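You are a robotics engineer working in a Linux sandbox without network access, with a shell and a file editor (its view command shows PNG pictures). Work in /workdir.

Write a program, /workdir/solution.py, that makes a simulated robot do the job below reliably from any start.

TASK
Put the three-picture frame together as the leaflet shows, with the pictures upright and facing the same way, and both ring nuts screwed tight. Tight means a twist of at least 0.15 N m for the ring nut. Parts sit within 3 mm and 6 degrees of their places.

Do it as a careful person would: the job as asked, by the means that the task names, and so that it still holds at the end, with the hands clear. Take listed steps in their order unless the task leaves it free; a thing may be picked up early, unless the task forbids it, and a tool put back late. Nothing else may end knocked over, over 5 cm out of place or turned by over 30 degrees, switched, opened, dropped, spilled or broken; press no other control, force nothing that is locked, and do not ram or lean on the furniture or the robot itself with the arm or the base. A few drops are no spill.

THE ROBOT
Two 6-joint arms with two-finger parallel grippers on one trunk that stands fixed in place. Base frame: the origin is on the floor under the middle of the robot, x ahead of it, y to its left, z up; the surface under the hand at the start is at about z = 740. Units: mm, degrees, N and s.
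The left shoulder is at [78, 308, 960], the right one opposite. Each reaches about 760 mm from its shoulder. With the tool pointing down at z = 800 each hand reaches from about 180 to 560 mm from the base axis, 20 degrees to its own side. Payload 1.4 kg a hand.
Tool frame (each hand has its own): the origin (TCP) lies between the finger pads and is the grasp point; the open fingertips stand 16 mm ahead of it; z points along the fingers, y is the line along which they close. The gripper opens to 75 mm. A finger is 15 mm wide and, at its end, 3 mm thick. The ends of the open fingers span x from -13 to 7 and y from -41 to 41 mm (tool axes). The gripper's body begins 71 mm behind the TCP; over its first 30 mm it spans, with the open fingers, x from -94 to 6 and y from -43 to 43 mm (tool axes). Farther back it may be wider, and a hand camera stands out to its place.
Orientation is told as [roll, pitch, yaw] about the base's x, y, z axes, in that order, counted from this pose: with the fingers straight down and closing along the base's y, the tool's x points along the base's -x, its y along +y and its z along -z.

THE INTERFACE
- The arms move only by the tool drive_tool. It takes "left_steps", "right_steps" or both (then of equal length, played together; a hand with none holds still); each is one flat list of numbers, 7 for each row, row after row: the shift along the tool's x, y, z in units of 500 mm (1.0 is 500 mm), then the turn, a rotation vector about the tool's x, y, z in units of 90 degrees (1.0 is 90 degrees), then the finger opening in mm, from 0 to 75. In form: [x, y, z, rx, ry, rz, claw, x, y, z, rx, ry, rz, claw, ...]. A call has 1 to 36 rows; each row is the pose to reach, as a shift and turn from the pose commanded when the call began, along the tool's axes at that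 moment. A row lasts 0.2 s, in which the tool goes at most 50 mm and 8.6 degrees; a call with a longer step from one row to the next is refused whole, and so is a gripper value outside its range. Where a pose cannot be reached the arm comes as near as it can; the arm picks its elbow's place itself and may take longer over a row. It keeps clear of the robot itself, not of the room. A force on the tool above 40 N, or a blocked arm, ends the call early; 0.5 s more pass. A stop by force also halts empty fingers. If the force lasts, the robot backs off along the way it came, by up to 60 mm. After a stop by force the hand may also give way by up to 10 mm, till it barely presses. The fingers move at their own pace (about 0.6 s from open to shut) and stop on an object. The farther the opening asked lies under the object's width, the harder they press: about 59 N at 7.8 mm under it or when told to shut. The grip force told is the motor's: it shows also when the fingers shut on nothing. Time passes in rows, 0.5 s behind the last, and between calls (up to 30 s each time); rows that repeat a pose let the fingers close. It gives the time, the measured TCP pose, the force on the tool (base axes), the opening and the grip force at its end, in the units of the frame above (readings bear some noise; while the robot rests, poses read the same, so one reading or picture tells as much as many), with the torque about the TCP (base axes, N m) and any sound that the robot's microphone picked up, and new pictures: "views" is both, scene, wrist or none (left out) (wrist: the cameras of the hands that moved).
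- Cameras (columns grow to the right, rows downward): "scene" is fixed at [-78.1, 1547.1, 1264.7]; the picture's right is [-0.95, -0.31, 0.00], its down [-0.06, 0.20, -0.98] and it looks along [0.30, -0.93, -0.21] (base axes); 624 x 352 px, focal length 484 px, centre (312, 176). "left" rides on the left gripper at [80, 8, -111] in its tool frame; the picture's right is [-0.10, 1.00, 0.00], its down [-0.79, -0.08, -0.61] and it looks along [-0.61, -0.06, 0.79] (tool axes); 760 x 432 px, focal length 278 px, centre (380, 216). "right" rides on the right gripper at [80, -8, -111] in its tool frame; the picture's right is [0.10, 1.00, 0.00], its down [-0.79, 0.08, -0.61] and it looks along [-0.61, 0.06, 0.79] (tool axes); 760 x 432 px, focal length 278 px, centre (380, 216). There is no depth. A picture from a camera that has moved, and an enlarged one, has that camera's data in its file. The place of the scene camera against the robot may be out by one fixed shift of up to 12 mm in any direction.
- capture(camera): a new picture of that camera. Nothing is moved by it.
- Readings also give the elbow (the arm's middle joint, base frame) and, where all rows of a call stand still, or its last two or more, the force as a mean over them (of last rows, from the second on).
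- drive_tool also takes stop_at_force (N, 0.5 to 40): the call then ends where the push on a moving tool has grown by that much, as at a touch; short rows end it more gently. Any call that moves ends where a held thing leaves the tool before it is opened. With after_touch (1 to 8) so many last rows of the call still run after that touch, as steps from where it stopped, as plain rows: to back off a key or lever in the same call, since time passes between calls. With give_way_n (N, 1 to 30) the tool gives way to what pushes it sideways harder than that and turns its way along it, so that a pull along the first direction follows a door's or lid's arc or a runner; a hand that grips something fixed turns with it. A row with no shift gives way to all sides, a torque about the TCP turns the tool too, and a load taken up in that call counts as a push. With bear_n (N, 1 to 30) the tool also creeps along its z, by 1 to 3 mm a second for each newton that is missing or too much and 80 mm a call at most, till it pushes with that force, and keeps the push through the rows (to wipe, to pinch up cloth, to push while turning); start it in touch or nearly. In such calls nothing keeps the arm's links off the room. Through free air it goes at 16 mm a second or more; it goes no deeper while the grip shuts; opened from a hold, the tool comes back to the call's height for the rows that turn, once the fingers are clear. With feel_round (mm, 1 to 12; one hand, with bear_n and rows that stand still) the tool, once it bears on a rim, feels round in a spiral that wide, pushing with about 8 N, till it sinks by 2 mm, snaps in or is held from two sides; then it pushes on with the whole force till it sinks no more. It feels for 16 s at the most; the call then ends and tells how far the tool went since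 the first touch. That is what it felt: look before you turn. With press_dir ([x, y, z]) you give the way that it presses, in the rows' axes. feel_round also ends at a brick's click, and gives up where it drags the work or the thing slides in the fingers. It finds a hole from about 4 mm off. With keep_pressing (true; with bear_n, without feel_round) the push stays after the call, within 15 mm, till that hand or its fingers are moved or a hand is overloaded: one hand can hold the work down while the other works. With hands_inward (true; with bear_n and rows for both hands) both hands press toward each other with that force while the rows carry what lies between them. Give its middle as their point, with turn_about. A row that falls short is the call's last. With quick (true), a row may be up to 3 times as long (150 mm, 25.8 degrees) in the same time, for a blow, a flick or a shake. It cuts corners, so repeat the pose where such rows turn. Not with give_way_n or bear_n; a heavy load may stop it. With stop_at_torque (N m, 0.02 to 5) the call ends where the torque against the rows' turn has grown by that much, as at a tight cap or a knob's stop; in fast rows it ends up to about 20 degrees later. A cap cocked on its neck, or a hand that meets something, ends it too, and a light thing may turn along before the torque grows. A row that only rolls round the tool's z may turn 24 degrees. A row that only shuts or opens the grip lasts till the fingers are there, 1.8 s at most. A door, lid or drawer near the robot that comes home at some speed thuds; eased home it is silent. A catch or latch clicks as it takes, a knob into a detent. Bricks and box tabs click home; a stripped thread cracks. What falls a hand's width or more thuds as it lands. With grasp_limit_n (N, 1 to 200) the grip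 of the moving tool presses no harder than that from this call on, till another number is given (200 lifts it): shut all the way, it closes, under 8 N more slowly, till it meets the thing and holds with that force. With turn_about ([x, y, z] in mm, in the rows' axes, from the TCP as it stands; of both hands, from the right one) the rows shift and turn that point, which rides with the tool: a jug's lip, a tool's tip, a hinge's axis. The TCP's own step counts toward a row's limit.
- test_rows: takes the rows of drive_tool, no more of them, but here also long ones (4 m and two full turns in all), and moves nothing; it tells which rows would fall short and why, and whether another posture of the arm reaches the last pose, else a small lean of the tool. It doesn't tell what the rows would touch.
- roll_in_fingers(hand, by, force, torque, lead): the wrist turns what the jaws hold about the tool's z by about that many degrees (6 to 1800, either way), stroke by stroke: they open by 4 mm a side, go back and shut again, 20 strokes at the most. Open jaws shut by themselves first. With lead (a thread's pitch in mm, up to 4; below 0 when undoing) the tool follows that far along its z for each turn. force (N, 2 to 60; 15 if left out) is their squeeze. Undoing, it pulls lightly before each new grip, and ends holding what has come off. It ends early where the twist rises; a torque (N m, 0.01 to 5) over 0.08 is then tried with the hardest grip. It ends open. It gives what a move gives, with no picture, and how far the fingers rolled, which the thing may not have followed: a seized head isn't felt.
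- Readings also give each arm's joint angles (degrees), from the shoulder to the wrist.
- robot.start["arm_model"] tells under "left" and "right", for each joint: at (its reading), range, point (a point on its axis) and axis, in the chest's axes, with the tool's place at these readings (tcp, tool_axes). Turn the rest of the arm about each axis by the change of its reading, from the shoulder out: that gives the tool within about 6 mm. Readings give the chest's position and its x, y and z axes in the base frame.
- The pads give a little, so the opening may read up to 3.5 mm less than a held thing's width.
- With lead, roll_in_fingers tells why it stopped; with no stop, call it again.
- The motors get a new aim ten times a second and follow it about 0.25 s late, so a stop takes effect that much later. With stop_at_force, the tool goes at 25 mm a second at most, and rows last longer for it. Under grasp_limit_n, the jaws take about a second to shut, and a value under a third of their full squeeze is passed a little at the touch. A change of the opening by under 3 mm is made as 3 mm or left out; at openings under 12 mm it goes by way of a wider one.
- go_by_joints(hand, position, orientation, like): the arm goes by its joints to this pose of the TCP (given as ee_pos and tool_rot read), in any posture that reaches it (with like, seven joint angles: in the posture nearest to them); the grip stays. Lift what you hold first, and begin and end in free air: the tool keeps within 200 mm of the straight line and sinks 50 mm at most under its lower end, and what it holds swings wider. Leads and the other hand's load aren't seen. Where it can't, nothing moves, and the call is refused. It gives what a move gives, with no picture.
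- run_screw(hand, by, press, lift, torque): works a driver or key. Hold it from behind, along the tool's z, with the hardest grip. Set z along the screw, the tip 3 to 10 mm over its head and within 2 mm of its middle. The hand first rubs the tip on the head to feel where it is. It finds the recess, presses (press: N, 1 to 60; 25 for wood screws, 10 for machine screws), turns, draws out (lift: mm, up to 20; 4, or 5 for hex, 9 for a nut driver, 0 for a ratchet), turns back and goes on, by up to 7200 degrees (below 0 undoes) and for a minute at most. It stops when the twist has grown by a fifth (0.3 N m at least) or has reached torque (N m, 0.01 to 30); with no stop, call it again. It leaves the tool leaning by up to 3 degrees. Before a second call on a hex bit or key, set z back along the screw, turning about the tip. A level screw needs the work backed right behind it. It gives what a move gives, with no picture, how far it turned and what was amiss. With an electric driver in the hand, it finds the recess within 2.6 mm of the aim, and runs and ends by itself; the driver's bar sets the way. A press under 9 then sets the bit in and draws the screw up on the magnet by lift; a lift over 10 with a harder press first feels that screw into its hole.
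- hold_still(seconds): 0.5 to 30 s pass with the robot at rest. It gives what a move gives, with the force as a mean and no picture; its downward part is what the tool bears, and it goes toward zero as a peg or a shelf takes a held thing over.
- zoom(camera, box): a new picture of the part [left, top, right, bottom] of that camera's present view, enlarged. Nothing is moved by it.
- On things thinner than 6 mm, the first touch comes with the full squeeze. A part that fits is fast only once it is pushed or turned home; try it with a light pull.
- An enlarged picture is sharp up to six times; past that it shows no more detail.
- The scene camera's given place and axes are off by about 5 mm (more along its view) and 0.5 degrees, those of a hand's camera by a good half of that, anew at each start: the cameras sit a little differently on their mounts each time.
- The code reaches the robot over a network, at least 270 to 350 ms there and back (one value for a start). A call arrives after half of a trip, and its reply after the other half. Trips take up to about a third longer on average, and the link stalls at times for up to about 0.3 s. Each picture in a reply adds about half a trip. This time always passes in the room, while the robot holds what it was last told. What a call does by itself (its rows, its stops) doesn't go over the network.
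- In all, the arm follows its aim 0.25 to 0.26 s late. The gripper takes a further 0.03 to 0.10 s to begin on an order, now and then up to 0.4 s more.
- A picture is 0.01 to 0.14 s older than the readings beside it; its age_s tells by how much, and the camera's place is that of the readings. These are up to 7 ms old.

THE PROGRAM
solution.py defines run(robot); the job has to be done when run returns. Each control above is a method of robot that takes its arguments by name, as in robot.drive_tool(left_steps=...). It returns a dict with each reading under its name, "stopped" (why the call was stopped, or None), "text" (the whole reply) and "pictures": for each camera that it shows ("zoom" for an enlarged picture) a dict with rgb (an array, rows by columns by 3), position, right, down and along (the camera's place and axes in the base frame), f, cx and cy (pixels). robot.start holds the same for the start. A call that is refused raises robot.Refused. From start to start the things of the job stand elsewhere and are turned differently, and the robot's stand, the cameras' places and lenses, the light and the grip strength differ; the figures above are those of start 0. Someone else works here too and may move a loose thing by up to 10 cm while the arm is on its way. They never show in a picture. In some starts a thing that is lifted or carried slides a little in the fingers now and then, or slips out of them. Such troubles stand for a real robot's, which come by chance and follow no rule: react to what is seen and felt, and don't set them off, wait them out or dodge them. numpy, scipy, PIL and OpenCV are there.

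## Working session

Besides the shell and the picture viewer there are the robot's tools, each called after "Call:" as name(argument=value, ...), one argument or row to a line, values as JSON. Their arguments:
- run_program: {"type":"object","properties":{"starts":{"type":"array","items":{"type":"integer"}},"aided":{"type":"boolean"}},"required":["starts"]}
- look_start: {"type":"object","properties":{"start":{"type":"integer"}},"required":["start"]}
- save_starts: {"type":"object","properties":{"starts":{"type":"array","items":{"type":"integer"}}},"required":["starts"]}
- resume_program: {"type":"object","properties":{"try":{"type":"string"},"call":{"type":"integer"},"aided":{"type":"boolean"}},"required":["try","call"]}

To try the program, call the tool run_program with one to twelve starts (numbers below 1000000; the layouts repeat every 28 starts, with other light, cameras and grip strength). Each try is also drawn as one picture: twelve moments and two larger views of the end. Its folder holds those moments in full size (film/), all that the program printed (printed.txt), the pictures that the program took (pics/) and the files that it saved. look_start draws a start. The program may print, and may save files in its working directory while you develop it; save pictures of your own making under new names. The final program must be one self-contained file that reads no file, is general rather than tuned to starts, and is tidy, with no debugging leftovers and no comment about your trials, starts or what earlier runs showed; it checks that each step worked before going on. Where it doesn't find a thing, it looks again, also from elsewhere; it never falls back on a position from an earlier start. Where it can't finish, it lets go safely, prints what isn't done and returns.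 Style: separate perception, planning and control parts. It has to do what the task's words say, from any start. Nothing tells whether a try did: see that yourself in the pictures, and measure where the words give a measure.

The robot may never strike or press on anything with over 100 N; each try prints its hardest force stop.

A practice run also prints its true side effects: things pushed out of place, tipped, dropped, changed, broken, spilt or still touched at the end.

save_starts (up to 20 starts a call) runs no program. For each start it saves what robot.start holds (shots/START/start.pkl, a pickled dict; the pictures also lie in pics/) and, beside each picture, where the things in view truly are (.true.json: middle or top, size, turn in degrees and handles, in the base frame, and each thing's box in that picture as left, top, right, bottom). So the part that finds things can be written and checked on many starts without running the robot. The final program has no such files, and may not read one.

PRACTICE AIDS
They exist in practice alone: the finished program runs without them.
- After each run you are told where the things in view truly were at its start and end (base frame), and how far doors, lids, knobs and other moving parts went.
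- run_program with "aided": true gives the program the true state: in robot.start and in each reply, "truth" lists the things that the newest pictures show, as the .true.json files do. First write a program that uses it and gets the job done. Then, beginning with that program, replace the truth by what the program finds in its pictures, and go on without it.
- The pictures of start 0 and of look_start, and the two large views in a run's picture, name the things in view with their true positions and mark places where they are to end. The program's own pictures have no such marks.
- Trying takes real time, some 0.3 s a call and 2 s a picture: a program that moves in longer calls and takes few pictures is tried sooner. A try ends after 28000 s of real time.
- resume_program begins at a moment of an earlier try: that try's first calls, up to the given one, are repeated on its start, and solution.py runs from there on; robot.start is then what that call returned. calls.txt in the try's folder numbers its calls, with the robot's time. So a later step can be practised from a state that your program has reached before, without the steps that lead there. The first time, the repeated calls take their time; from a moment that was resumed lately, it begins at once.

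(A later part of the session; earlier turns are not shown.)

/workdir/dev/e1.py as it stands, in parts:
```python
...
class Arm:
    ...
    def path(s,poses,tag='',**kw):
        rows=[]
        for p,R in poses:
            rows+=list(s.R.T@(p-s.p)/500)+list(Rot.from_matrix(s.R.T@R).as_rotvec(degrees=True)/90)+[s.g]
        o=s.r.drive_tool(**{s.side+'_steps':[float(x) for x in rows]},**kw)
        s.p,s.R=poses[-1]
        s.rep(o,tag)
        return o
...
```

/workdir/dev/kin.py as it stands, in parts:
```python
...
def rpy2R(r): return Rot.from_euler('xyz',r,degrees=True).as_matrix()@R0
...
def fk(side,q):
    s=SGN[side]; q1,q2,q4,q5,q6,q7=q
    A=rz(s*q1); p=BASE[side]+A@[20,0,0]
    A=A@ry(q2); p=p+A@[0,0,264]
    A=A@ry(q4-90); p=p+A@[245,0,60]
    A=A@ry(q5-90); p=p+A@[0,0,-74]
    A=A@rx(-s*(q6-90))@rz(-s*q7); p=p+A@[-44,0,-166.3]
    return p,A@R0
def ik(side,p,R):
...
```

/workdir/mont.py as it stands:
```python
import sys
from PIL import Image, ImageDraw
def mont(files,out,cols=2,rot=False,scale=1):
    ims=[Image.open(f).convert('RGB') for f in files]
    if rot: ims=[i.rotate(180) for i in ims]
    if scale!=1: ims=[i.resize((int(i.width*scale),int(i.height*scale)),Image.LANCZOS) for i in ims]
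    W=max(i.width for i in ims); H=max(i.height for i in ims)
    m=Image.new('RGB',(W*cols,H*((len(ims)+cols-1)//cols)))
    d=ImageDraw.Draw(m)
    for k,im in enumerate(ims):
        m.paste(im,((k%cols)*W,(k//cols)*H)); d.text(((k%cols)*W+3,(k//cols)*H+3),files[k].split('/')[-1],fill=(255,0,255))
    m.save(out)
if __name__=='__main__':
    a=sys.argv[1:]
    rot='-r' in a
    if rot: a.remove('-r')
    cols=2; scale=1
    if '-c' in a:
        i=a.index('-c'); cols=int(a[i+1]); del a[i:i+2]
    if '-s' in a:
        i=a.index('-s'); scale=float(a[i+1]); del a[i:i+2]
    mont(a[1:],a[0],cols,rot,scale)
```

```bash
cd /workdir && cat > dev/arm0.py <<'EOF'
import pickle
np.set_printoptions(precision=2,suppress=True,linewidth=200)
LOG=[]
FR=np.array([0.25,0.7,0.65,0.45,0.35,0.35])
class Arm:
    def __init__(s,robot,side):
        s.r=robot; s.side=side; s.g=75
        s.read(robot.start)
        s.cp,s.cR=s.p,s.R
        s.lag={1:FR.copy(),-1:-FR.copy()}
    def read(s,o):
        s.o=o
        s.p=np.array(o[s.side+'_ee_pos']); s.R=rpy2R(o[s.side+'_tool_rot'])
        s.q=ik(s.side,s.p,s.R)
        if s.q is None: s.q=np.delete(o[s.side+'_joint angles'],2)
    def send(s,qs,**kw):
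        poses=[fk(s.side,q) for q in qs]
        for k in range(0,len(poses),36):
            rows=[]
            for p,R in poses[k:k+36]:
                rows+=list(s.cR.T@(p-s.cp)/500)+list(Rot.from_matrix(s.cR.T@R).as_rotvec(degrees=True)/90)+[s.g]
            o=s.r.drive_tool(**{s.side+'_steps':[float(x) for x in rows]},**kw)
            s.cp,s.cR=p,R
            s.read(o)
        return o
    def follow(s,qs,dead=0.06,learn=True,tag='',**kw):
        prev=s.q.copy(); off=ik(s.side,s.cp,s.cR)-s.q; out=[]; sg=np.zeros(6); run=np.zeros(6)
        for q in qs:
            d=q-prev
            for j in range(6):
                if abs(d[j])>dead:
                    k=int(np.sign(d[j])); run[j]=(run[j] if k==sg[j] else 0)+abs(d[j]); sg[j]=k; off[j]=s.lag[k][j]; prev[j]=q[j]
            out.append(np.where(sg!=0,q,s.q)+off)
        o=s.send(out,**kw)
        if learn:
            for j in range(6):
                if run[j]>0.6: s.lag[sg[j]][j]+=0.4*(out[-1][j]-s.q[j]-s.lag[sg[j]][j])
        pt,Rt=fk(s.side,qs[-1])
        print(tag,s.side[0],'t',o['time'],'to',pt,'err',s.p-pt,'dq',s.q-qs[-1],'off',out[-1]-s.q,o['stopped'] or '')
        LOG.append((tag,s.side,qs[-1],out[-1],s.q,sg,run))
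        return o
    def go(s,p,R,step=25,**kw):
        p=np.array(p,float)
        rv=Rot.from_matrix(s.R.T@R).as_rotvec()
        n=int(max(1,np.ceil(np.linalg.norm(p-s.p)/step),np.ceil(np.degrees(np.linalg.norm(rv))/5)))
        qs=[ik(s.side,s.p+(p-s.p)*i/n,s.R@Rot.from_rotvec(rv*i/n).as_matrix()) for i in range(1,n+1)]
        for q in qs: assert q is not None and abs(q[3])<87 and abs(q[5])<117,(q,p)
        return s.follow(qs,**kw)
    def goj(s,p,R,**kw):
        q=ik(s.side,p,R); assert q is not None and abs(q[3])<87 and abs(q[5])<117,(q,p)
        n=2
        while True:
            qs=[s.q+(q-s.q)*i/n for i in range(n+1)]
            P=[fk(s.side,x) for x in qs]
            if max(max(np.linalg.norm(a[0]-b[0])/30,Rot.from_matrix(a[1].T@b[1]).magnitude()/0.09) for a,b in zip(P,P[1:]))<1: break
            n+=1
        return s.follow(qs[1:],**kw)
    def shot(s,name,box=None):
        o=s.r.capture(camera=s.side) if box is None else s.r.zoom(camera=s.side,box=[float(b) for b in box])
        pic=list(o['pictures'].values())[0]
        SHOTS[name]=dict(pic,q=s.q.copy(),p=s.p.copy(),R=s.R.copy(),side=s.side,g=o.get(s.side+'_grip_width'),truth=o.get('truth'))
        return pic
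    def zoomat(s,name,P,z):
        o=s.o; R=s.R; sg=1 if s.side=='left' else -1
        c=s.p+R@[80,8*sg,-111]; v=R.T@(np.array(P)-c)
        M=np.array([[-0.1*sg,1,0],[-0.79,-0.08*sg,-0.61],[-0.61,-0.06*sg,0.79]])
        v=M@v; u=np.array([380,216])+277.6*v[:2]/v[2]; h=np.array([380,216])/z
        u=np.clip(u,h,np.array([760,432])-h)
        return s.shot(name,np.r_[u-h,u+h])
SHOTS={}
def truth(robot):
    T={}
    for t in robot.start['truth']: T.setdefault(t['name'],[]).append(t)
    return T
def save():
    pickle.dump(LOG,open('log.pkl','wb')); pickle.dump(SHOTS,open('shots.pkl','wb'))
EOF
cat > dev/e2.py <<'EOF'
def run(robot):
  try:
    T=truth(robot); h=np.array(T['foot rail'][0]['centre']); h[2]=773
    R=Arm(robot,'right'); L=Arm(robot,'left')
    R.goj([450,-100,1010],rpy2R([0,-45,0])); R.shot('leaf'); R.shot('leafz',[285,170,475,330])
    R.goj([420,-100,1040],rpy2R([0,-60,0])); R.shot('leaf2'); R.shot('leaf2z',[190,0,570,216]); print(SHOTS['leafz']['rgb'].shape)
    R.goj([h[0],h[1],930],rpy2R([0,0,0])); R.shot('r0'); R.zoomat('r0z',h,2)
    R.go([h[0]+10,h[1],860],rpy2R([0,0,0])); R.shot('r1'); R.zoomat('r1z',h,2); R.zoomat('r1a',h+[0,39,0],5); R.zoomat('r1b',h+[0,-39,0],5)
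    R.zoomat('rod',h+[0,-139,90],4)
    R.shot('f75',[270,140,490,265])
    R.g=0; R.send([ik('right',R.cp,R.cR)]*4); R.shot('f0full'); R.shot('f0',[317,140,443,212])
    R.g=30; R.send([ik('right',R.cp,R.cR)]*4); R.shot('f30',[317,140,443,212])
    R.g=75
    rng=np.random.default_rng(0)
    c=np.array([h[0],h[1],880.])
    O=rpy2R([0,-20,0])
    R.go(c,O)
    for i in range(8):
        t=c+rng.uniform(-15,15,3)
        R.go(t,O,tag='big',step=8)
        for k in range(3): R.go(t,O,tag='  fine')
    for i in range(3):
        t=c+rng.uniform(-15,15,3)
        R.go(t,O,tag='big',step=8)
        for k in range(5): R.go(t-[0,0,3*k+3],O,tag='  down',step=1.5)
  finally: save()
EOF
cat > mk.sh <<'EOF'
#!/bin/bash
sed '/^if __name__/,$d' dev/kin.py > solution.py; cat dev/arm0.py $1 >> solution.py
EOF
chmod +x mk.sh; ./mk.sh dev/e2.py
```

```text
(no output)
```

Call:
run_program(
  starts=[2],
  aided=true,
)

```text
start 2: the program ran to its end; ended at 83 s after 72 calls; force stops 0; side effects: none; picture: runs/005_start2/film.png
truly, at the start (base frame, mm): grooved post middle [302.0, 237.0, 788.0], turned -92.0 degrees; grooved post middle [298.0, 147.0, 788.0], turned -92.0 degrees; grooved post middle [372.0, 234.0, 788.0], turned -92.0 degrees; grooved post middle [368.0, 144.0, 788.0], turned -92.0 degrees; small flower picture middle [405.0, -495.0, 780.0], turned -84.0 degrees; small elephant picture middle [306.0, -505.0, 780.0], turned -84.0 degrees; small fish picture middle [505.0, -485.0, 780.0], turned -84.0 degrees; head rail middle [396.0, -397.0, 753.0], turned 6.0 degrees; ring nut middle [493.0, 162.0, 751.0], turned -165.0 degrees; ring nut middle [527.0, 235.0, 751.0], turned 62.0 degrees; foot rail middle [415.0, -130.0,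 815.0], turned -90.0 degrees; frame holder middle [415.0, -130.0, 753.0], turned -90.0 degrees; frame post tray middle [400.0, 183.0, 748.0], turned -92.0 degrees; small picture tray middle [402.0, -459.0, 749.0], turned -84.0 degrees; picture frame leaflet middle [712.0, -57.0, 873.0], turned -91.0 degrees
truly, at the end (base frame, mm): grooved post middle [302.0, 237.0, 788.0], turned -92.0 degrees; grooved post middle [298.0, 147.0, 788.0], turned -92.0 degrees; grooved post middle [372.0, 234.0, 788.0], turned -92.0 degrees; grooved post middle [368.0, 144.0, 788.0], turned -92.0 degrees; small flower picture middle [405.0, -495.0, 780.0], turned -84.0 degrees; small fish picture middle [505.0, -485.0, 780.0], turned -84.0 degrees; head rail middle [396.0, -397.0, 753.0], turned 6.0 degrees; ring nut middle [493.0, 162.0, 751.0], turned -165.0 degrees; ring nut middle [527.0, 235.0, 751.0], turned 62.0 degrees; foot rail middle [415.0, -130.0, 815.0], turned -90.0 degrees; frame holder middle [415.0, -130.0, 753.0], turned -90.0 degrees; picture frame leaflet middle [712.0, -57.0, 873.0], turned -91.0 degrees; frame post tray middle [400.0, 183.0, 748.0], turned -92.0 degrees; small picture tray middle [402.0, -459.0, 749.0], turned -84.0 degrees
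0.04 -0.01 -0.2   0.36  0.12] off [ 0.11  0.62  0.53 -0.26  0.16  0.12] 
  down r t 63.6 to [ 418.46 -133.49  888.92] err [-0.56 -1.91 -1.62] dq [-0.14  0.08  0.23 -0.02  0.15 -0.09] off [-0.14  0.58  0.29 -0.36 -0.49 -0.26] 
  down r t 64.8 to [ 418.46 -133.49  885.92] err [-1.26  0.09 -0.72] dq [0.13 0.04 0.07 0.16 0.11 0.07] off [ 0.14  0.62  0.45 -0.54 -0.45  0.17] 
  down r t 66.0 to [ 418.46 -133.49  882.92] err [-0.26 -1.31 -0.42] dq [-0.12  0.08 -0.06  0.24  0.09  0.02] off [-0.16  0.57  0.58 -0.68 -0.44 -0.38] 
  down r t 67.3 to [ 418.46 -133.49  879.92] err [-0.76  0.69 -0.02] dq [ 0.14  0.1  -0.17  0.29 -0.01 -0.03] off [ 0.13  0.56  0.69 -0.83 -0.33 -0.32] 
big r t 68.5 to [ 429.43 -124.43  884.51] err [ 0.17 -0.97 -0.41] dq [-0.02  0.09 -0.04  0.09  0.3   0.1 ] off [ 0.29  0.57 -0.59  0.24  0.22  0.14] 
  down r t 69.7 to [ 429.43 -124.43  881.51] err [1.07 0.83 0.29] dq [ 0.06  0.01 -0.03 -0.27  0.09  0.11] off [ 0.2   0.62  0.55 -0.38 -0.43 -0.46] 
  down r t 71.1 to [ 429.43 -124.43  878.51] err [ 0.97 -0.57 -1.21] dq [-0.11  0.14  0.1  -0.33  0.04 -0.03] off [-0.17  0.48  0.42 -0.21 -0.38 -0.33] 
  down r t 72.3 to [ 429.43 -124.43  875.51] err [-0.23 -0.27 -1.21] dq [-0.04  0.09  0.15 -0.17 -0.09 -0.12] off [ 0.31  0.54  0.37 -0.38 -0.26 -0.23] 
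  down r t 73.6 to [ 429.43 -124.43  872.51] err [ 0.27 -0.67  0.29] dq [-0.08 -0.1   0.09 -0.06  0.08  0.1 ] off [ 0.34  0.72  0.43 -0.48  0.43  0.14] 
  down r t 75.0 to [ 429.43 -124.43  869.51] err [-0.93  0.13 -1.01] dq [ 0.07  0.27 -0.22  0.37 -0.06 -0.16] off [ 0.2   0.36  0.74 -0.92 -0.29 -0.19] 
big r t 76.2 to [ 420.65 -133.33  869.05] err [ 1.35 -0.37  1.05] dq [-0.17  0.1  -0.39  0.24 -0.11 -0.08] off [-0.11 -0.9   0.91 -0.79 -0.23 -0.28] 
  down r t 77.6 to [ 420.65 -133.33  866.05] err [-2.05 -0.27 -1.45] dq [0.22 0.02 0.28 0.1  0.38 0.36] off [ 0.05  0.61  0.4  -0.74  0.13 -0.12] 
  down r t 78.8 to [ 420.65 -133.33  863.05] err [-0.55 -0.67 -0.45] dq [-0.05 -0.12  0.29 -0.18 -0.02 -0.05] off [-0.16  0.75  0.27 -0.51 -0.33 -0.3 ] 
  down r t 80.0 to [ 420.65 -133.33  860.05] err [-0.25 -0.57 -0.25] dq [-0.06 -0.07  0.17 -0.11 -0.02 -0.06] off [-0.15  0.7   0.39 -0.51 -0.33 -0.29] 
  down r t 81.3 to [ 420.65 -133.33  857.05] err [-0.95  1.03  0.25] dq [ 0.15 -0.14  0.15 -0.06 -0.11 -0.05] off [ 0.11  0.77  0.41 -0.55 -0.24 -0.3 ] 
  down r t 82.7 to [ 420.65 -133.33  854.05] err [ 0.35 -1.17 -0.25] dq [-0.02 -0.06  0.17 -0.17  0.35 -0.03] off [-0.19  0.68  0.4  -0.44  0.16 -0.32]
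```

```bash
cd /workdir; ls runs/005_start2; sed -n 1,45p runs/005_start2/printed.txt | sed 's/ r t [0-9.]* to \[[^]]*\]//' | cut -c1-150; cat > dump.py <<'EOF'
import pickle,sys,os
from PIL import Image
d=sys.argv[1]
S=pickle.load(open(d+'/shots.pkl','rb')); os.makedirs(d+'/s',exist_ok=True)
for k,v in S.items(): Image.fromarray(v['rgb']).save(f'{d}/s/{k}.png')
print(list(S))
EOF
python3 dump.py runs/005_start2; P=runs/005_start2/s; python3 mont.py -r view/a.png $P/leaf2.png $P/leafz.png $P/r1.png $P/r1a.png $P/rod.png $P/f75.png $P/f0full.png $P/f0.png
```

```text
calls.txt
film
film.png
log.pkl
pics
printed.txt
shots.pkl
solution.py
 err [-1.  -1.6 -2.3] dq [-0.16  0.04  0.21  0.24 -0.21 -0.21] off [ 0.41 -0.74  0.44 -0.69  0.56  0.56] 
 err [0.7 0.5 1.1] dq [-0.1   0.07 -0.29  0.11 -0.22  0.09] off [ 0.41 -0.79  0.85 -0.65  0.65 -0.44] 
(432, 760, 3)
 err [-0.4 -0.3 -1.1] dq [-0.1   0.15  0.06  0.07 -0.12  0.3 ] off [-0.15  0.55 -0.71  0.38 -0.23  0.13] 
 err [ 0.3  0.3 -1.3] dq [ 0.06  0.21 -0.05 -0.12  0.09  0.06] off [-0.27  0.43  0.73 -0.47  0.43 -0.44] 
 err [-0.4  0.6 -1.1] dq [ 0.17  0.21 -0.06  0.05  0.19  0.19] off [ 0.19 -0.96  0.76 -0.59  0.33  0.25] 
big err [-0.91  0.91  0.87] dq [ 0.15 -0.27  0.2  -0.07 -0.06 -0.06] off [-0.37  0.83  0.53 -0.5  -0.24 -0.34] 
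  fine err [-1.01 -0.29 -1.43] dq [0.05 0.2  0.01 0.18 0.11 0.2 ] off [-0.32  0.47 -0.68  0.25  0.34  0.16] 
  fine err [2.19 1.61 0.97] dq [ 0.05  0.17 -0.43 -0.11 -0.08 -0.1 ] off [-0.32 -1.   -0.24 -0.43 -0.23 -0.28] 
  fine err [-0.21 -0.39  1.07] dq [ 0.   -0.12 -0.1   0.27  0.12  0.11] off [-0.28 -0.71  0.74  0.15  0.32  0.25] 
big err [0.   1.4  0.62] dq [ 0.17 -0.01 -0.11 -0.   -0.02  0.04] off [ 0.12 -0.82 -0.56  0.42  0.47  0.32] 
  fine err [-0.3  -1.5   0.92] dq [-0.13 -0.21  0.06  0.22  0.14  0.17] off [-0.14 -0.62  0.59  0.2   0.3   0.19] 
  fine err [-1.6   0.4  -0.68] dq [ 0.13 -0.06  0.21  0.03 -0.08  0.05] off [ 0.09  0.73  0.43 -0.57 -0.22 -0.44] 
  fine err [ 0.3  -1.   -0.98] dq [-0.08  0.1   0.1  -0.11  0.15 -0.06] off [-0.19  0.57 -0.72 -0.43  0.3  -0.32] 
big err [-0.6   0.22 -0.21] dq [ 0.16 -0.07  0.16 -0.08  0.24  0.06] off [-0.44  0.74 -0.79 -0.46 -0.55 -0.44] 
  fine err [-0.2  -0.28 -0.01] dq [-0.03  0.12 -0.21  0.31 -0.01  0.01] off [-0.31  0.57 -0.49  0.12 -0.39 -0.42] 
  fine err [-0.1  -0.68 -0.11] dq [-0.05 -0.04  0.08 -0.    0.08 -0.04] off [-0.29 -0.79  0.57 -0.5  -0.48 -0.37] 
  fine err [ 0.4  -0.58 -0.11] dq [-0.12 -0.08  0.15 -0.2  -0.02  0.06] off [-0.22 -0.75 -0.85 -0.3  -0.38 -0.47] 
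big err [ 0.25 -0.18 -0.68] dq [-0.04  0.07  0.06 -0.15 -0.04 -0.14] off [-0.3   0.62 -0.75 -0.35 -0.36 -0.27] 
  fine err [ 0.05 -0.58  0.72] dq [-0.09 -0.02 -0.15  0.27 -0.04  0.02] off [-0.24 -0.8  -0.54  0.15 -0.36  0.32] 
  fine err [0.05 1.52 1.02] dq [ 0.16 -0.14  0.   -0.11 -0.04  0.11] off [ 0.06 -0.68  0.65 -0.34 -0.35  0.23] 
  fine err [-3.05 -1.68 -1.88] dq [-0.02 -0.02  0.38  0.31  0.    0.08] off [-0.32  0.68  0.26  0.11 -0.4  -0.49] 
big err [-1.32 -1.01 -1.09] dq [-0.02 -0.05  0.29  0.    0.07 -0.08] off [-0.32 -0.78  0.35  0.42 -0.47 -0.33] 
  fine err [-0.72 -0.31  0.81] dq [-0.01 -0.13 -0.03  0.28  0.02  0.2 ] off [-0.33 -0.7  -0.69  0.15 -0.45  0.15] 
  fine err [ 0.68 -0.41  0.61] dq [-0.05 -0.   -0.13  0.04  0.05 -0.24] off [-0.29  0.67 -0.59 -0.49 -0.48 -0.13] 
  fine err [-0.72 -0.61 -2.19] dq [-0.11  0.08  0.38 -0.32 -0.17  0.01] off [-0.23  0.59  0.26 -0.13 -0.25  0.33] 
big err [-0.17 -0.3   0.36] dq [-0.1   0.03 -0.15  0.27 -0.15  0.12] off [ 0.32 -0.83  0.8  -0.72  0.6   0.23] 
  fine err [-0.47 -0.4   0.26] dq [ 0.07 -0.15  0.15 -0.02  0.19 -0.12] off [ 0.19 -0.66  0.56 -0.53  0.33 -0.26] 
  fine err [ 0.83 -0.3   0.06] dq [-0.21  0.01 -0.02 -0.12 -0.24  0.07] off [-0.12  0.65 -0.7  -0.43 -0.19  0.23] 
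  fine err [0.53 0.5  0.16] dq [ 0.07  0.27 -0.43  0.31  0.06 -0.19] off [ 0.19  0.4  -0.28  0.11  0.45 -0.19] 
big err [-1.59 -0.48 -1.45] dq [ 0.06 -0.1   0.47 -0.23  0.07  0.08] off [-0.39  0.76  0.24 -0.32 -0.49 -0.46] 
  fine err [-2.19 -1.28 -1.45] dq [-0.07  0.11  0.09  0.43 -0.07  0.13] off [-0.29  0.55 -0.81 -0.01 -0.39 -0.54] 
  fine err [1.81 1.42 1.05] dq [ 0.22 -0.03 -0.13 -0.35  0.35 -0.06] off [ 0.04 -0.79 -0.59 -0.11  0.16 -0.35] 
  fine err [ 0.61 -0.28  0.65] dq [-0.02 -0.01 -0.14  0.09  0.13 -0.03] off [-0.34 -0.81  0.66  0.33 -0.58 -0.38] 
big err [1.07 0.38 1.18] dq [-0.01 -0.02 -0.22  0.05  0.06  0.14] off [ 0.28 -0.79 -0.5   0.38  0.46  0.15] 
  fine err [-0.53 -0.42  0.98] dq [ 0.04 -0.24  0.1   0.1   0.15  0.03] off [ 0.22 -0.58  0.42  0.32  0.37 -0.44] 
  fine err [-0.33  1.68  0.48] dq [ 0.11 -0.16  0.13 -0.25 -0.31 -0.03] off [ 0.15  0.82 -0.76 -0.21 -0.15 -0.38] 
  fine err [ 0.07 -1.72 -0.42] dq [-0.14  0.07 -0.02  0.17  0.21 -0.  ] off [-0.22  0.6  -0.61  0.23  0.3  -0.41] 
big err [-0.56 -0.91 -0.32] dq [-0.18  0.02  0.01  0.18 -0.27 -0.14] off [-0.17  0.65 -0.64  0.23 -0.18 -0.27] 
  down err [ 0.74  0.49 -0.02] dq [ 0.15  0.04 -0.01 -0.2   0.36  0.12] off [ 0.11  0.62  0.53 -0.26  0.16  0.12] 
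  down err [-0.56 -1.91 -1.62] dq [-0.14  0.08  0.23 -0.02  0.15 -0.09] off [-0.14  0.58  0.29 -0.36 -0.49 -0.26] 
  down err [-1.26  0.09 -0.72] dq [0.13 0.04 0.07 0.16 0.11 0.07] off [ 0.14  0.62  0.45 -0.54 -0.45  0.17] 
  down err [-0.26 -1.31 -0.42] dq [-0.12  0.08 -0.06  0.24  0.09  0.02] off [-0.16  0.57  0.58 -0.68 -0.44 -0.38] 
  down err [-0.76  0.69 -0.02] dq [ 0.14  0.1  -0.17  0.29 -0.01 -0.03] off [ 0.13  0.56  0.69 -0.83 -0.33 -0.32] 
big err [ 0.17 -0.97 -0.41] dq [-0.02  0.09 -0.04  0.09  0.3   0.1 ] off [ 0.29  0.57 -0.59  0.24  0.22  0.14] 
['leaf', 'leafz', 'leaf2', 'leaf2z', 'r0', 'r0z', 'r1', 'r1z', 'r1a', 'r1b', 'rod', 'f75', 'f0full', 'f0', 'f30']
```

View /workdir/view/a.png

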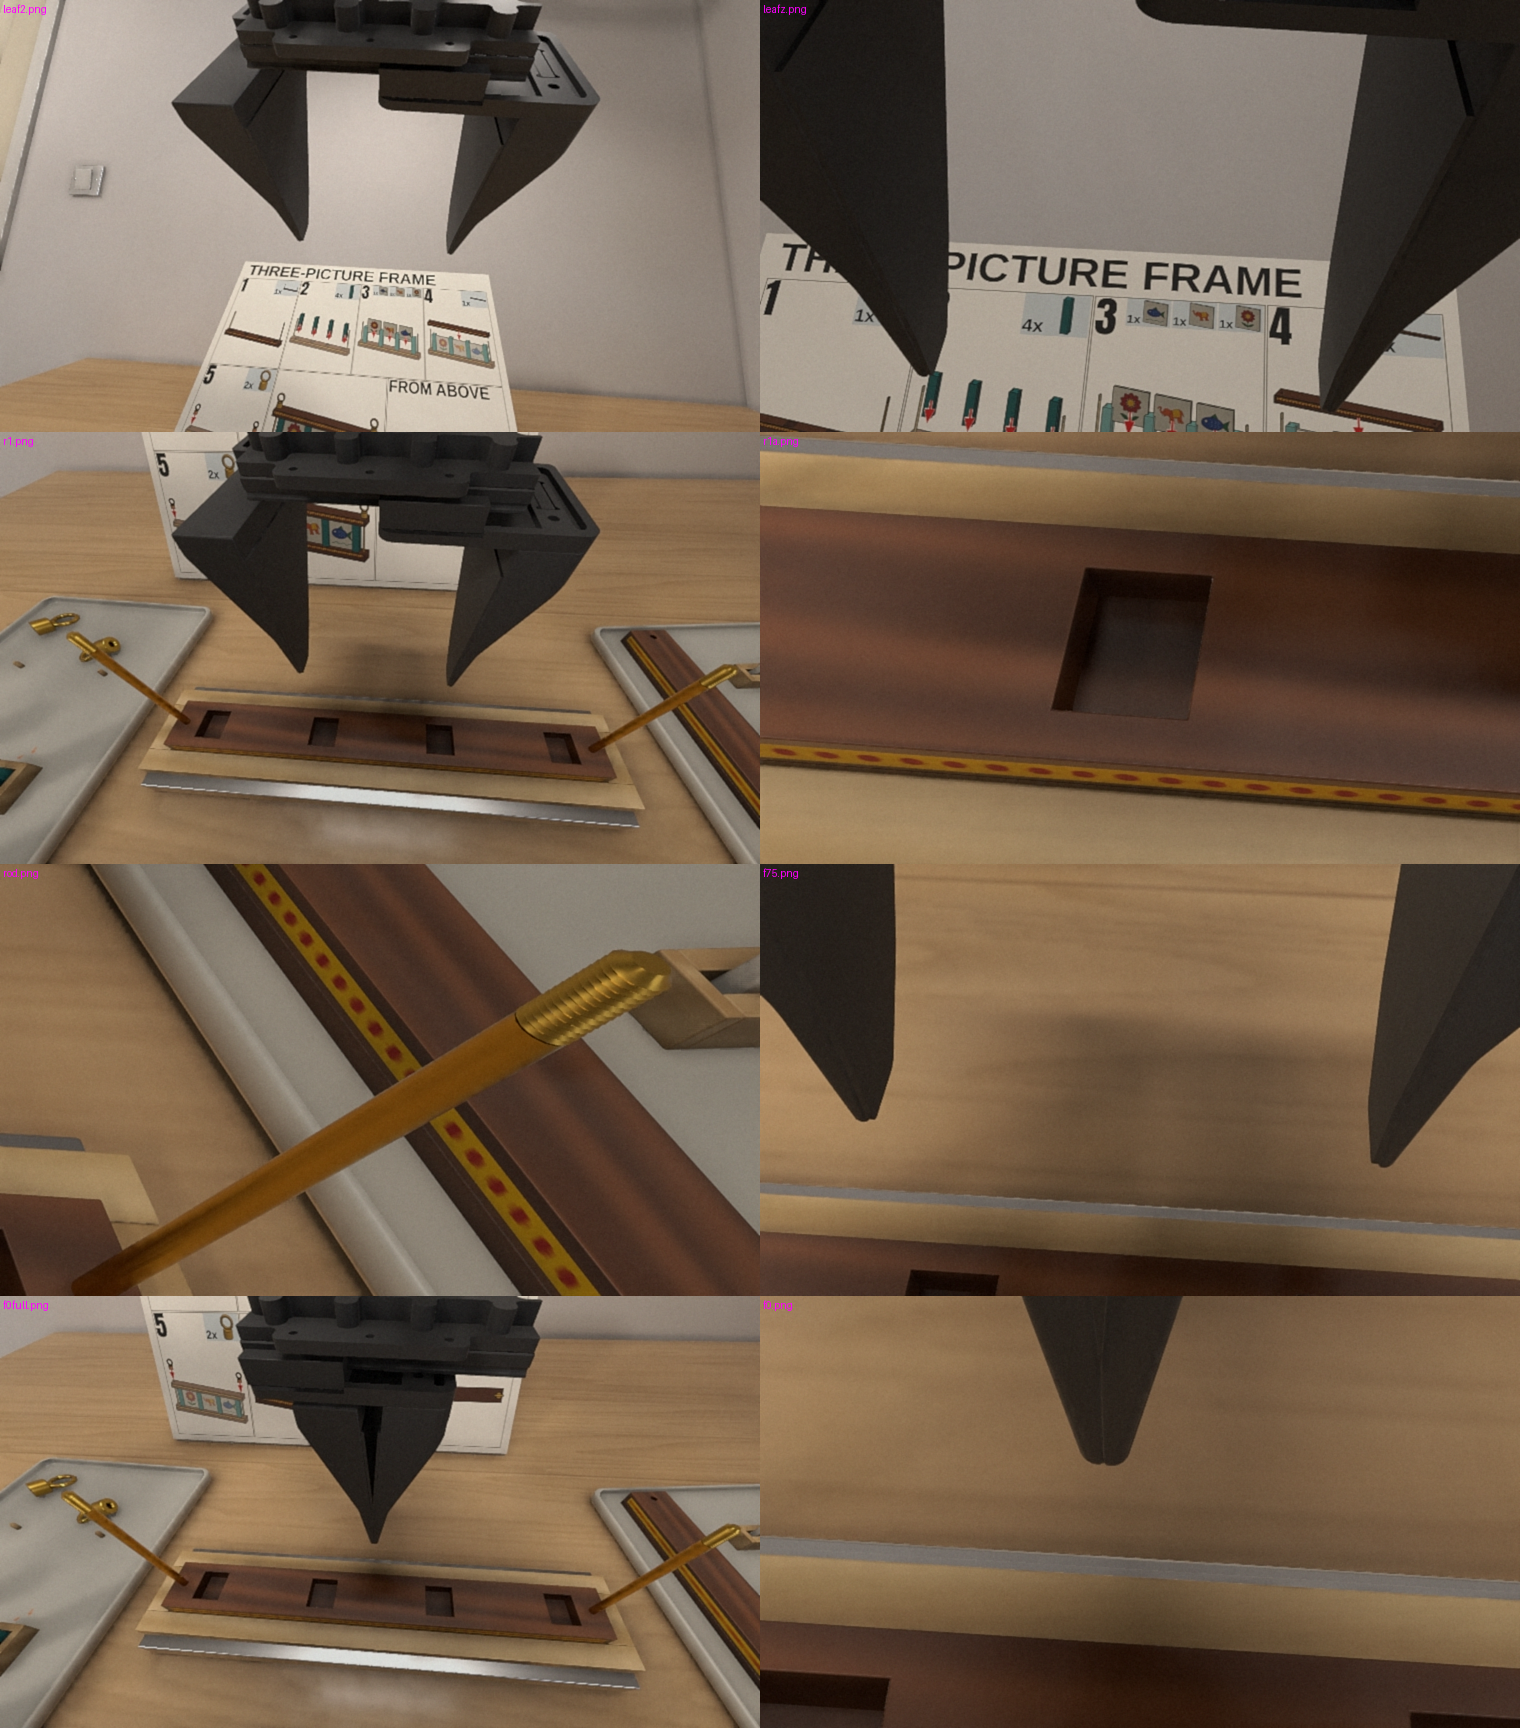

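```bash
cd /workdir; cat > t.py <<'EOF'
import sys; sys.path.insert(0,'dev')
from kin import *
import pickle
from PIL import Image, ImageDraw
np.set_printoptions(precision=3,suppress=True,linewidth=200)
tiles=[]
for k in range(20):
    S=pickle.load(open(f'shots/{k}/start.pkl','rb'))
    for side in ['left','right']:
        P=S['pictures'][side]; R=rpy2R(S[side+'_tool_rot']); p=np.array(S[side+'_ee_pos'])
        c=R.T@(P['position']-p); M=R.T@np.array([P['right'],P['down'],P['along']]).T
        pr=[]
        for y in (-39,39):
            v=M.T@(np.array([0,y,16])-c); pr.append(np.array([380,216])+P['f']*v[:2]/v[2])
        if k<8: print(k,side,c,M[:,2],M[:,0],np.array(pr).ravel())
        if k<10:
            im=Image.fromarray(P['rgb']).crop((280,150,480,210)).resize((800,240),Image.BICUBIC); d=ImageDraw.Draw(im)
            for u in pr:
                x,y=(u-[280,150])*4; d.ellipse([x-3,y-3,x+3,y+3],fill=(255,0,0))
            tiles.append(im.crop((0,0,800,160)))
m=Image.new('RGB',(1600,1600))
for i,t in enumerate(tiles): m.paste(t,((i%2)*800,(i//2)*160))
m.resize((1200,1200)).save('view/a.png')
EOF
python3 t.py
```

```text
0 left [  80.351    7.433 -110.27 ] [-0.611 -0.06   0.79 ] [-0.098  0.995  0.   ] [309.73  196.247 454.206 184.263]
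0 right [  80.128   -8.785 -111.661] [-0.61   0.059  0.79 ] [0.097 0.995 0.001] [309.286 182.905 452.656 194.922]
1 left [  80.079    7.535 -110.916] [-0.61  -0.059  0.79 ] [-0.098  0.995 -0.002] [309.233 195.608 453.335 183.367]
1 right [  79.437   -8.147 -111.814] [-0.611  0.061  0.79 ] [ 0.097  0.995 -0.002] [307.263 181.569 451.036 193.366]
2 left [  79.948    7.993 -110.291] [-0.61  -0.058  0.79 ] [-0.096  0.995 -0.001] [307.969 195.842 452.597 183.941]
2 right [  79.813   -6.287 -111.659] [-0.61   0.061  0.79 ] [ 0.098  0.995 -0.001] [303.84  182.115 447.705 194.128]
3 left [  80.372    7.437 -110.488] [-0.609 -0.059  0.791] [-0.098  0.995 -0.001] [309.668 196.756 453.938 184.752]
3 right [  80.575   -9.008 -111.978] [-0.609  0.06   0.791] [0.098 0.995 0.   ] [309.512 183.887 452.356 195.823]
4 left [  80.035    7.479 -110.545] [-0.61  -0.058  0.791] [-0.096  0.995 -0.001] [309.08  195.882 453.499 184.025]
4 right [  80.211   -9.02  -111.746] [-0.61   0.061  0.79 ] [ 0.099  0.995 -0.001] [309.013 183.069 452.261 195.121]
5 left [  79.76     8.061 -110.559] [-0.609 -0.06   0.791] [-0.098  0.995  0.   ] [308.591 195.855 453.101 183.793]
5 right [  78.874   -7.448 -111.991] [-0.61   0.059  0.791] [0.097 0.995 0.001] [306.554 180.701 450.565 192.759]
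6 left [  79.971    7.922 -110.461] [-0.611 -0.059  0.79 ] [-0.098  0.995 -0.001] [308.543 195.739 453.014 183.559]
6 right [  79.778   -6.785 -111.765] [-0.61  0.06  0.79] [ 0.098  0.995 -0.001] [304.95  182.091 448.689 194.029]
7 left [  80.37     8.323 -110.454] [-0.61 -0.06  0.79] [-0.099  0.995 -0.   ] [308.346 196.617 452.536 184.426]
7 right [  80.678   -6.845 -111.975] [-0.61   0.058  0.79 ] [0.095 0.995 0.   ] [305.918 183.498 448.987 195.058]
```

View /workdir/view/a.png

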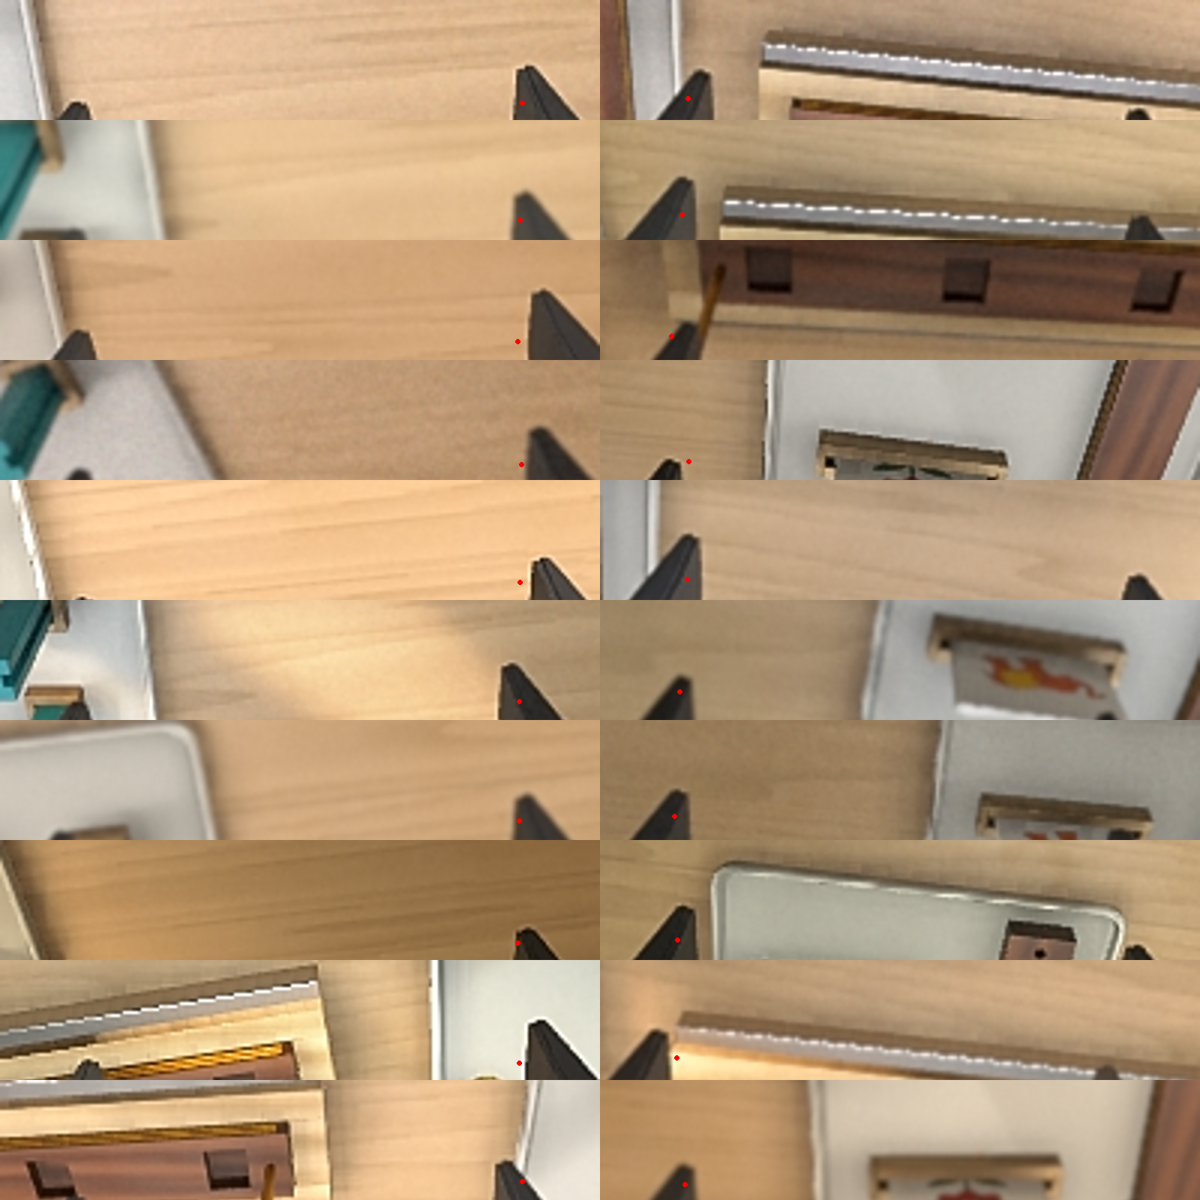

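```bash
cd /workdir; cat > t.py <<'EOF'
import sys; sys.path.insert(0,'dev')
from kin import *
import pickle, cv2
S=pickle.load(open('runs/005_start2/shots.pkl','rb'))
def up(n): return S[n]['rgb'][::-1,::-1]
im=up('r1')
a=cv2.resize(im[250:370,130:290],None,fx=5,fy=5,interpolation=cv2.INTER_CUBIC)
b=cv2.resize(im[260:380,500:660],None,fx=5,fy=5,interpolation=cv2.INTER_CUBIC)
out=np.hstack([a,b]); out=(255*(out/255)**0.7).astype(np.uint8)
cv2.imwrite('view/a.png',out[...,::-1])
for n in ['r1','r1z','r1a','r1b','rod']: print(n,{k:v for k,v in S[n].items() if k in('f','cx','cy','position')})
EOF
python3 t.py
```

```text
r1 {'position': array([ 345.2, -136. ,  970.2]), 'f': 277.6, 'cx': 380.0, 'cy': 216.0}
r1z {'position': array([ 345.2, -136. ,  970.2]), 'f': 555.2, 'cx': 377.6, 'cy': 396.0}
r1a {'position': array([ 345.2, -136.1,  970.2]), 'f': 1388.0, 'cx': 104.0, 'cy': 639.0}
r1b {'position': array([ 345.2, -136.1,  970.1]), 'f': 1388.0, 'cx': 650.0, 'cy': 693.5}
rod {'position': array([ 345.2, -136.1,  970.1]), 'f': 1110.4, 'cx': 1520.0, 'cy': 408.8}
```

View /workdir/view/a.png

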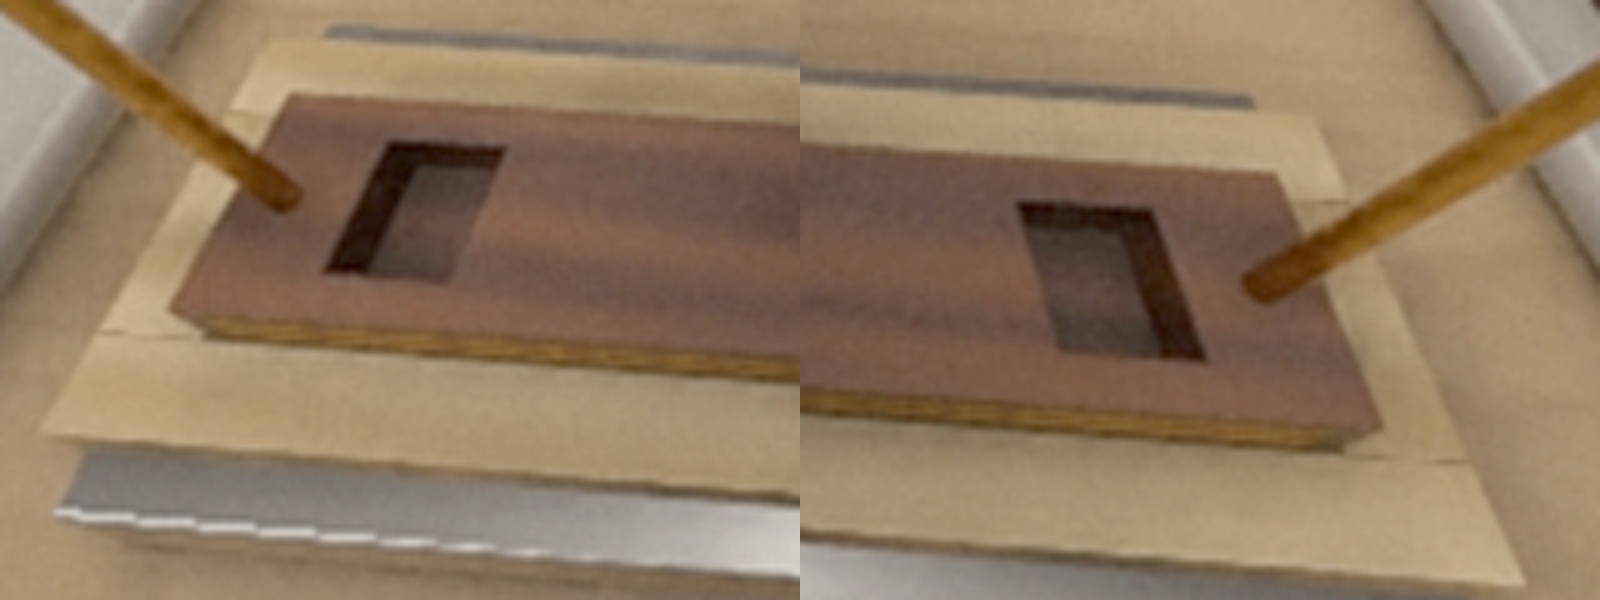

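```bash
cd /workdir; cat > t.py <<'EOF'
import sys; sys.path.insert(0,'dev')
from kin import *
import pickle, cv2
from scipy.optimize import least_squares
np.set_printoptions(precision=2,suppress=True,linewidth=200)
S=pickle.load(open('runs/005_start2/shots.pkl','rb'))
P=S['r1']
L=lambda x,y:np.array([760-(130+x/5),432-(250+y/5)]); Rr=lambda x,y:np.array([760-(500+(x-800)/5),432-(260+y/5)])
uv=np.array([L(293,93),L(170,310),Rr(1277,173),Rr(1382,427)])
X=np.array([[17,150,0],[-17,150,0],[17,-150,0],[-17,-150,0.]])+[415,-130,773]
M0=np.array([P['right'],P['down'],P['along']]).T; c0=P['position']
def cam(x): return Rot.from_rotvec(x[:3]).as_matrix()@M0, c0+x[3:6]
def proj(x,X,P=P):
    M,c=cam(x); v=(X-c)@M; return v[:,:2]/v[:,2:]*P['f']+[P['cx'],P['cy']]
r=least_squares(lambda x:(proj(x,X)-uv).ravel(),np.zeros(6),x_scale=[.01]*3+[1]*3)
print(np.degrees(r.x[:3]),r.x[3:],r.fun)
M,c=cam(r.x)
def back(u,z):
    d=M@np.r_[(u-[380,216])/277.6,1]; return c+d*(z-c[2])/d[2]-[415,-130,773]
for n,u in dict(s1=L(390,142),s2=L(507,147),s3=L(322,272),s4=L(450,284),t1=Rr(1016,201),t2=Rr(1153,208),t3=Rr(1058,353),t4=Rr(1208,362),rodL=L(283,200),rodR=Rr(1262,290)).items(): print(n,back(u,773))
for n,u in dict(h1=L(272,40),h2=L(40,434),h3=Rr(1312,115),h4=Rr(1526,585),hin=L(207,338)).items(): print(n,back(u,767))
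for z in (769,768,767,766,765,764): print(z,back(L(412,168),z),back(Rr(1122,232),z))
for n,u in dict(tipL=np.array([760-69,432-203]),tipR=np.array([760-735,432-236])).items(): print(n,back(u,873))
for n,y0 in (('r1a',39),('r1b',-39)):
    Q=S[n]; g=np.mgrid[20:-20:-0.05,y0+20:y0-20:-0.05]
    X=np.stack([g[0]+415,g[1]-130,g[0]*0+773],-1).reshape(-1,3)
    u=(proj(r.x,X,Q)-0.5).reshape(800,800,2).astype(np.float32)
    w=cv2.remap(Q['rgb'],u[...,0],u[...,1],cv2.INTER_CUBIC).astype(float).sum(2)
    for name,prof,ax in (('x',w[:,300:500].mean(1),g[0][:,0]),('y',w[300:500].mean(0),g[1][0])):
        d=np.abs(np.gradient(cv2.GaussianBlur(prof[:,None],(0,0),2)[:,0]))
        pk=[i for i in range(3,797) if d[i]==d[i-3:i+4].max() and d[i]>0.6]
        print(n,name,[(round(ax[i],2),round(d[i],1)) for i in pk])
EOF
python3 t.py | sed 's/np.float64//g'
```

```text
[ 0.82 -0.52 -1.43] [-2.87 -0.37 -6.99] [-0.06  0.39 -0.04 -0.32  0.45  0.32 -0.32 -0.32]
s1 [  9.81 131.14   0.  ]
s2 [ 10.24 113.22   0.  ]
s3 [-10.09 131.62   0.  ]
s4 [-10.48 112.77   0.  ]
t1 [  10.04 -112.47    0.  ]
t2 [  10.34 -131.1     0.  ]
t3 [ -10.5  -112.04    0.  ]
t4 [ -10.28 -131.04    0.  ]
rodL [ -0.15 142.59   0.  ]
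rodR [  -0.24 -141.65    0.  ]
h1 [ 28.53 163.09  -6.  ]
h2 [-32.46 163.38  -6.  ]
h3 [  29.29 -163.58   -6.  ]
h4 [ -32.46 -163.75   -6.  ]
hin [-18.45 147.62  -6.  ]
769 [  7.65 128.74  -4.  ] [   8.22 -128.2    -4.  ]
768 [  8.07 129.43  -5.  ] [   8.64 -128.83   -5.  ]
767 [  8.48 130.13  -6.  ] [   9.06 -129.45   -6.  ]
766 [  8.89 130.82  -7.  ] [   9.47 -130.08   -7.  ]
765 [  9.31 131.52  -8.  ] [   9.89 -130.71   -8.  ]
764 [  9.72 132.21  -9.  ] [  10.31 -131.34   -9.  ]
tipL [ -3.02 136.71 100.  ]
tipR [  -2.3 -137.2  100. ]
r1a x [((19.6), (1.1)), ((19.1), (0.9)), ((18.7), (0.8)), ((17.0), (12.3)), ((10.5), (13.1)), ((9.8), (1.2)), ((9.4), (0.9)), ((8.2), (0.8)), ((6.35), (3.0)), ((5.7), (0.9)), ((3.5), (0.8)), ((2.75), (1.0)), ((-5.1), (0.8)), ((-5.6), (0.7)), ((-6.15), (0.7)), ((-6.55), (0.7)), ((-7.05), (0.6)), ((-10.65), (6.3)), ((-14.35), (0.6)), ((-14.85), (0.6)), ((-16.25), (1.7)), ((-16.85), (6.5)), ((-17.1), (5.4)), ((-17.75), (11.5)), ((-18.3), (5.5)), ((-18.95), (4.1)), ((-19.5), (17.5))]
r1a y [((50.8), (15.9)), ((50.2), (1.6)), ((47.9), (2.0)), ((46.8), (3.0)), ((46.3), (1.8)), ((45.55), (1.1)), ((31.85), (6.3))]
r1b x [((19.55), (1.0)), ((17.95), (0.9)), ((17.05), (16.5)), ((16.3), (0.8)), ((11.0), (1.6)), ((10.55), (10.0)), ((6.45), (5.2)), ((5.75), (0.7)), ((3.2), (0.8)), ((2.6), (0.7)), ((-7.15), (0.9)), ((-7.75), (0.9)), ((-8.15), (0.9)), ((-8.85), (0.9)), ((-9.25), (0.6)), ((-10.55), (9.0)), ((-12.25), (0.8)), ((-16.1), (1.0)), ((-16.5), (2.1)), ((-16.85), (13.6)), ((-17.7), (12.0)), ((-18.25), (6.1)), ((-18.95), (4.3)), ((-19.45), (14.2))]
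r1b y [((-29.95), (0.6)), ((-30.7), (9.8)), ((-31.4), (0.6)), ((-31.9), (0.7)), ((-34.65), (0.8)), ((-35.8), (0.6)), ((-43.45), (0.7)), ((-46.2), (3.8)), ((-47.4), (3.4)), ((-48.9), (2.0)), ((-49.6), (14.3))]
```

```bash
cd /workdir && cat > dev/e3.py <<'EOF'
def scenezoom(robot,A,name,P,z):
    s=robot.start['pictures']['scene']
    v=np.array([s['right'],s['down'],s['along']])@(np.array(P)-s['position']); u=np.array([s['cx'],s['cy']])+s['f']*v[:2]/v[2]
    h=np.array([312,176])/z; u=np.clip(u,h,np.array([624,352])-h)
    o=robot.zoom(camera='scene',box=[float(x) for x in np.r_[u-h,u+h]])
    SHOTS[name]=dict(list(o['pictures'].values())[0],p=A.p.copy(),R=A.R.copy())
def run(robot):
  try:
    T=truth(robot)
    R=Arm(robot,'right'); L=Arm(robot,'left')
    c=np.array([330,400,960.])
    L.goj(c,rpy2R([0,0,0])); scenezoom(robot,L,'side',c+[20,0,70],1.7); scenezoom(robot,L,'tip',c+[10,30,10],5)
    L.goj(c,rpy2R([0,0,-90])); scenezoom(robot,L,'front',c+[0,0,70],1.7)
    L.g=0; L.send([ik('left',L.cp,L.cR)]*4);  scenezoom(robot,L,'front0',c+[0,0,70],1.7); scenezoom(robot,L,'tip0',c+[0,0,10],5)
    L.g=75
    P=sorted([np.array(t['centre']) for t in T['grooved post']],key=lambda p:p[0])
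    p=P[0]
    L.goj(p+[40,0,110],rpy2R([0,0,0])); L.shot('p0'); L.zoomat('p0z',p+[0,0,43],5); L.zoomat('p0y',p,3)
    L.goj(p+[0,0,90],rpy2R([0,-25,0])); L.shot('p1'); L.zoomat('p1z',p,3)
    for i,t in enumerate(T['ring nut']):
        p=np.array(t['centre'])
        L.goj(np.array([L.p[0],L.p[1],900]),L.R)
        L.goj(p+[-10,0,70],rpy2R([0,-15,0])); L.shot(f'n{i}'); L.zoomat(f'n{i}z',p,6)
    p=np.array(T['small elephant picture'][0]['centre'])
    R.goj(p+[40,0,120],rpy2R([0,0,0])); R.shot('e0'); R.zoomat('e0z',p,2.5)
    p=np.array(T['head rail'][0]['centre'])
    R.goj(p+[-50,0,130],rpy2R([0,0,0])); R.shot('h0'); R.zoomat('h0z',p+[-140,0,0],4)
    R.goj(p+[0,-60,200],rpy2R([0,0,90])); R.shot('h1'); R.zoomat('h1z',p,2)
  finally: save()
EOF
./mk.sh dev/e3.py
```

```text
(no output)
```

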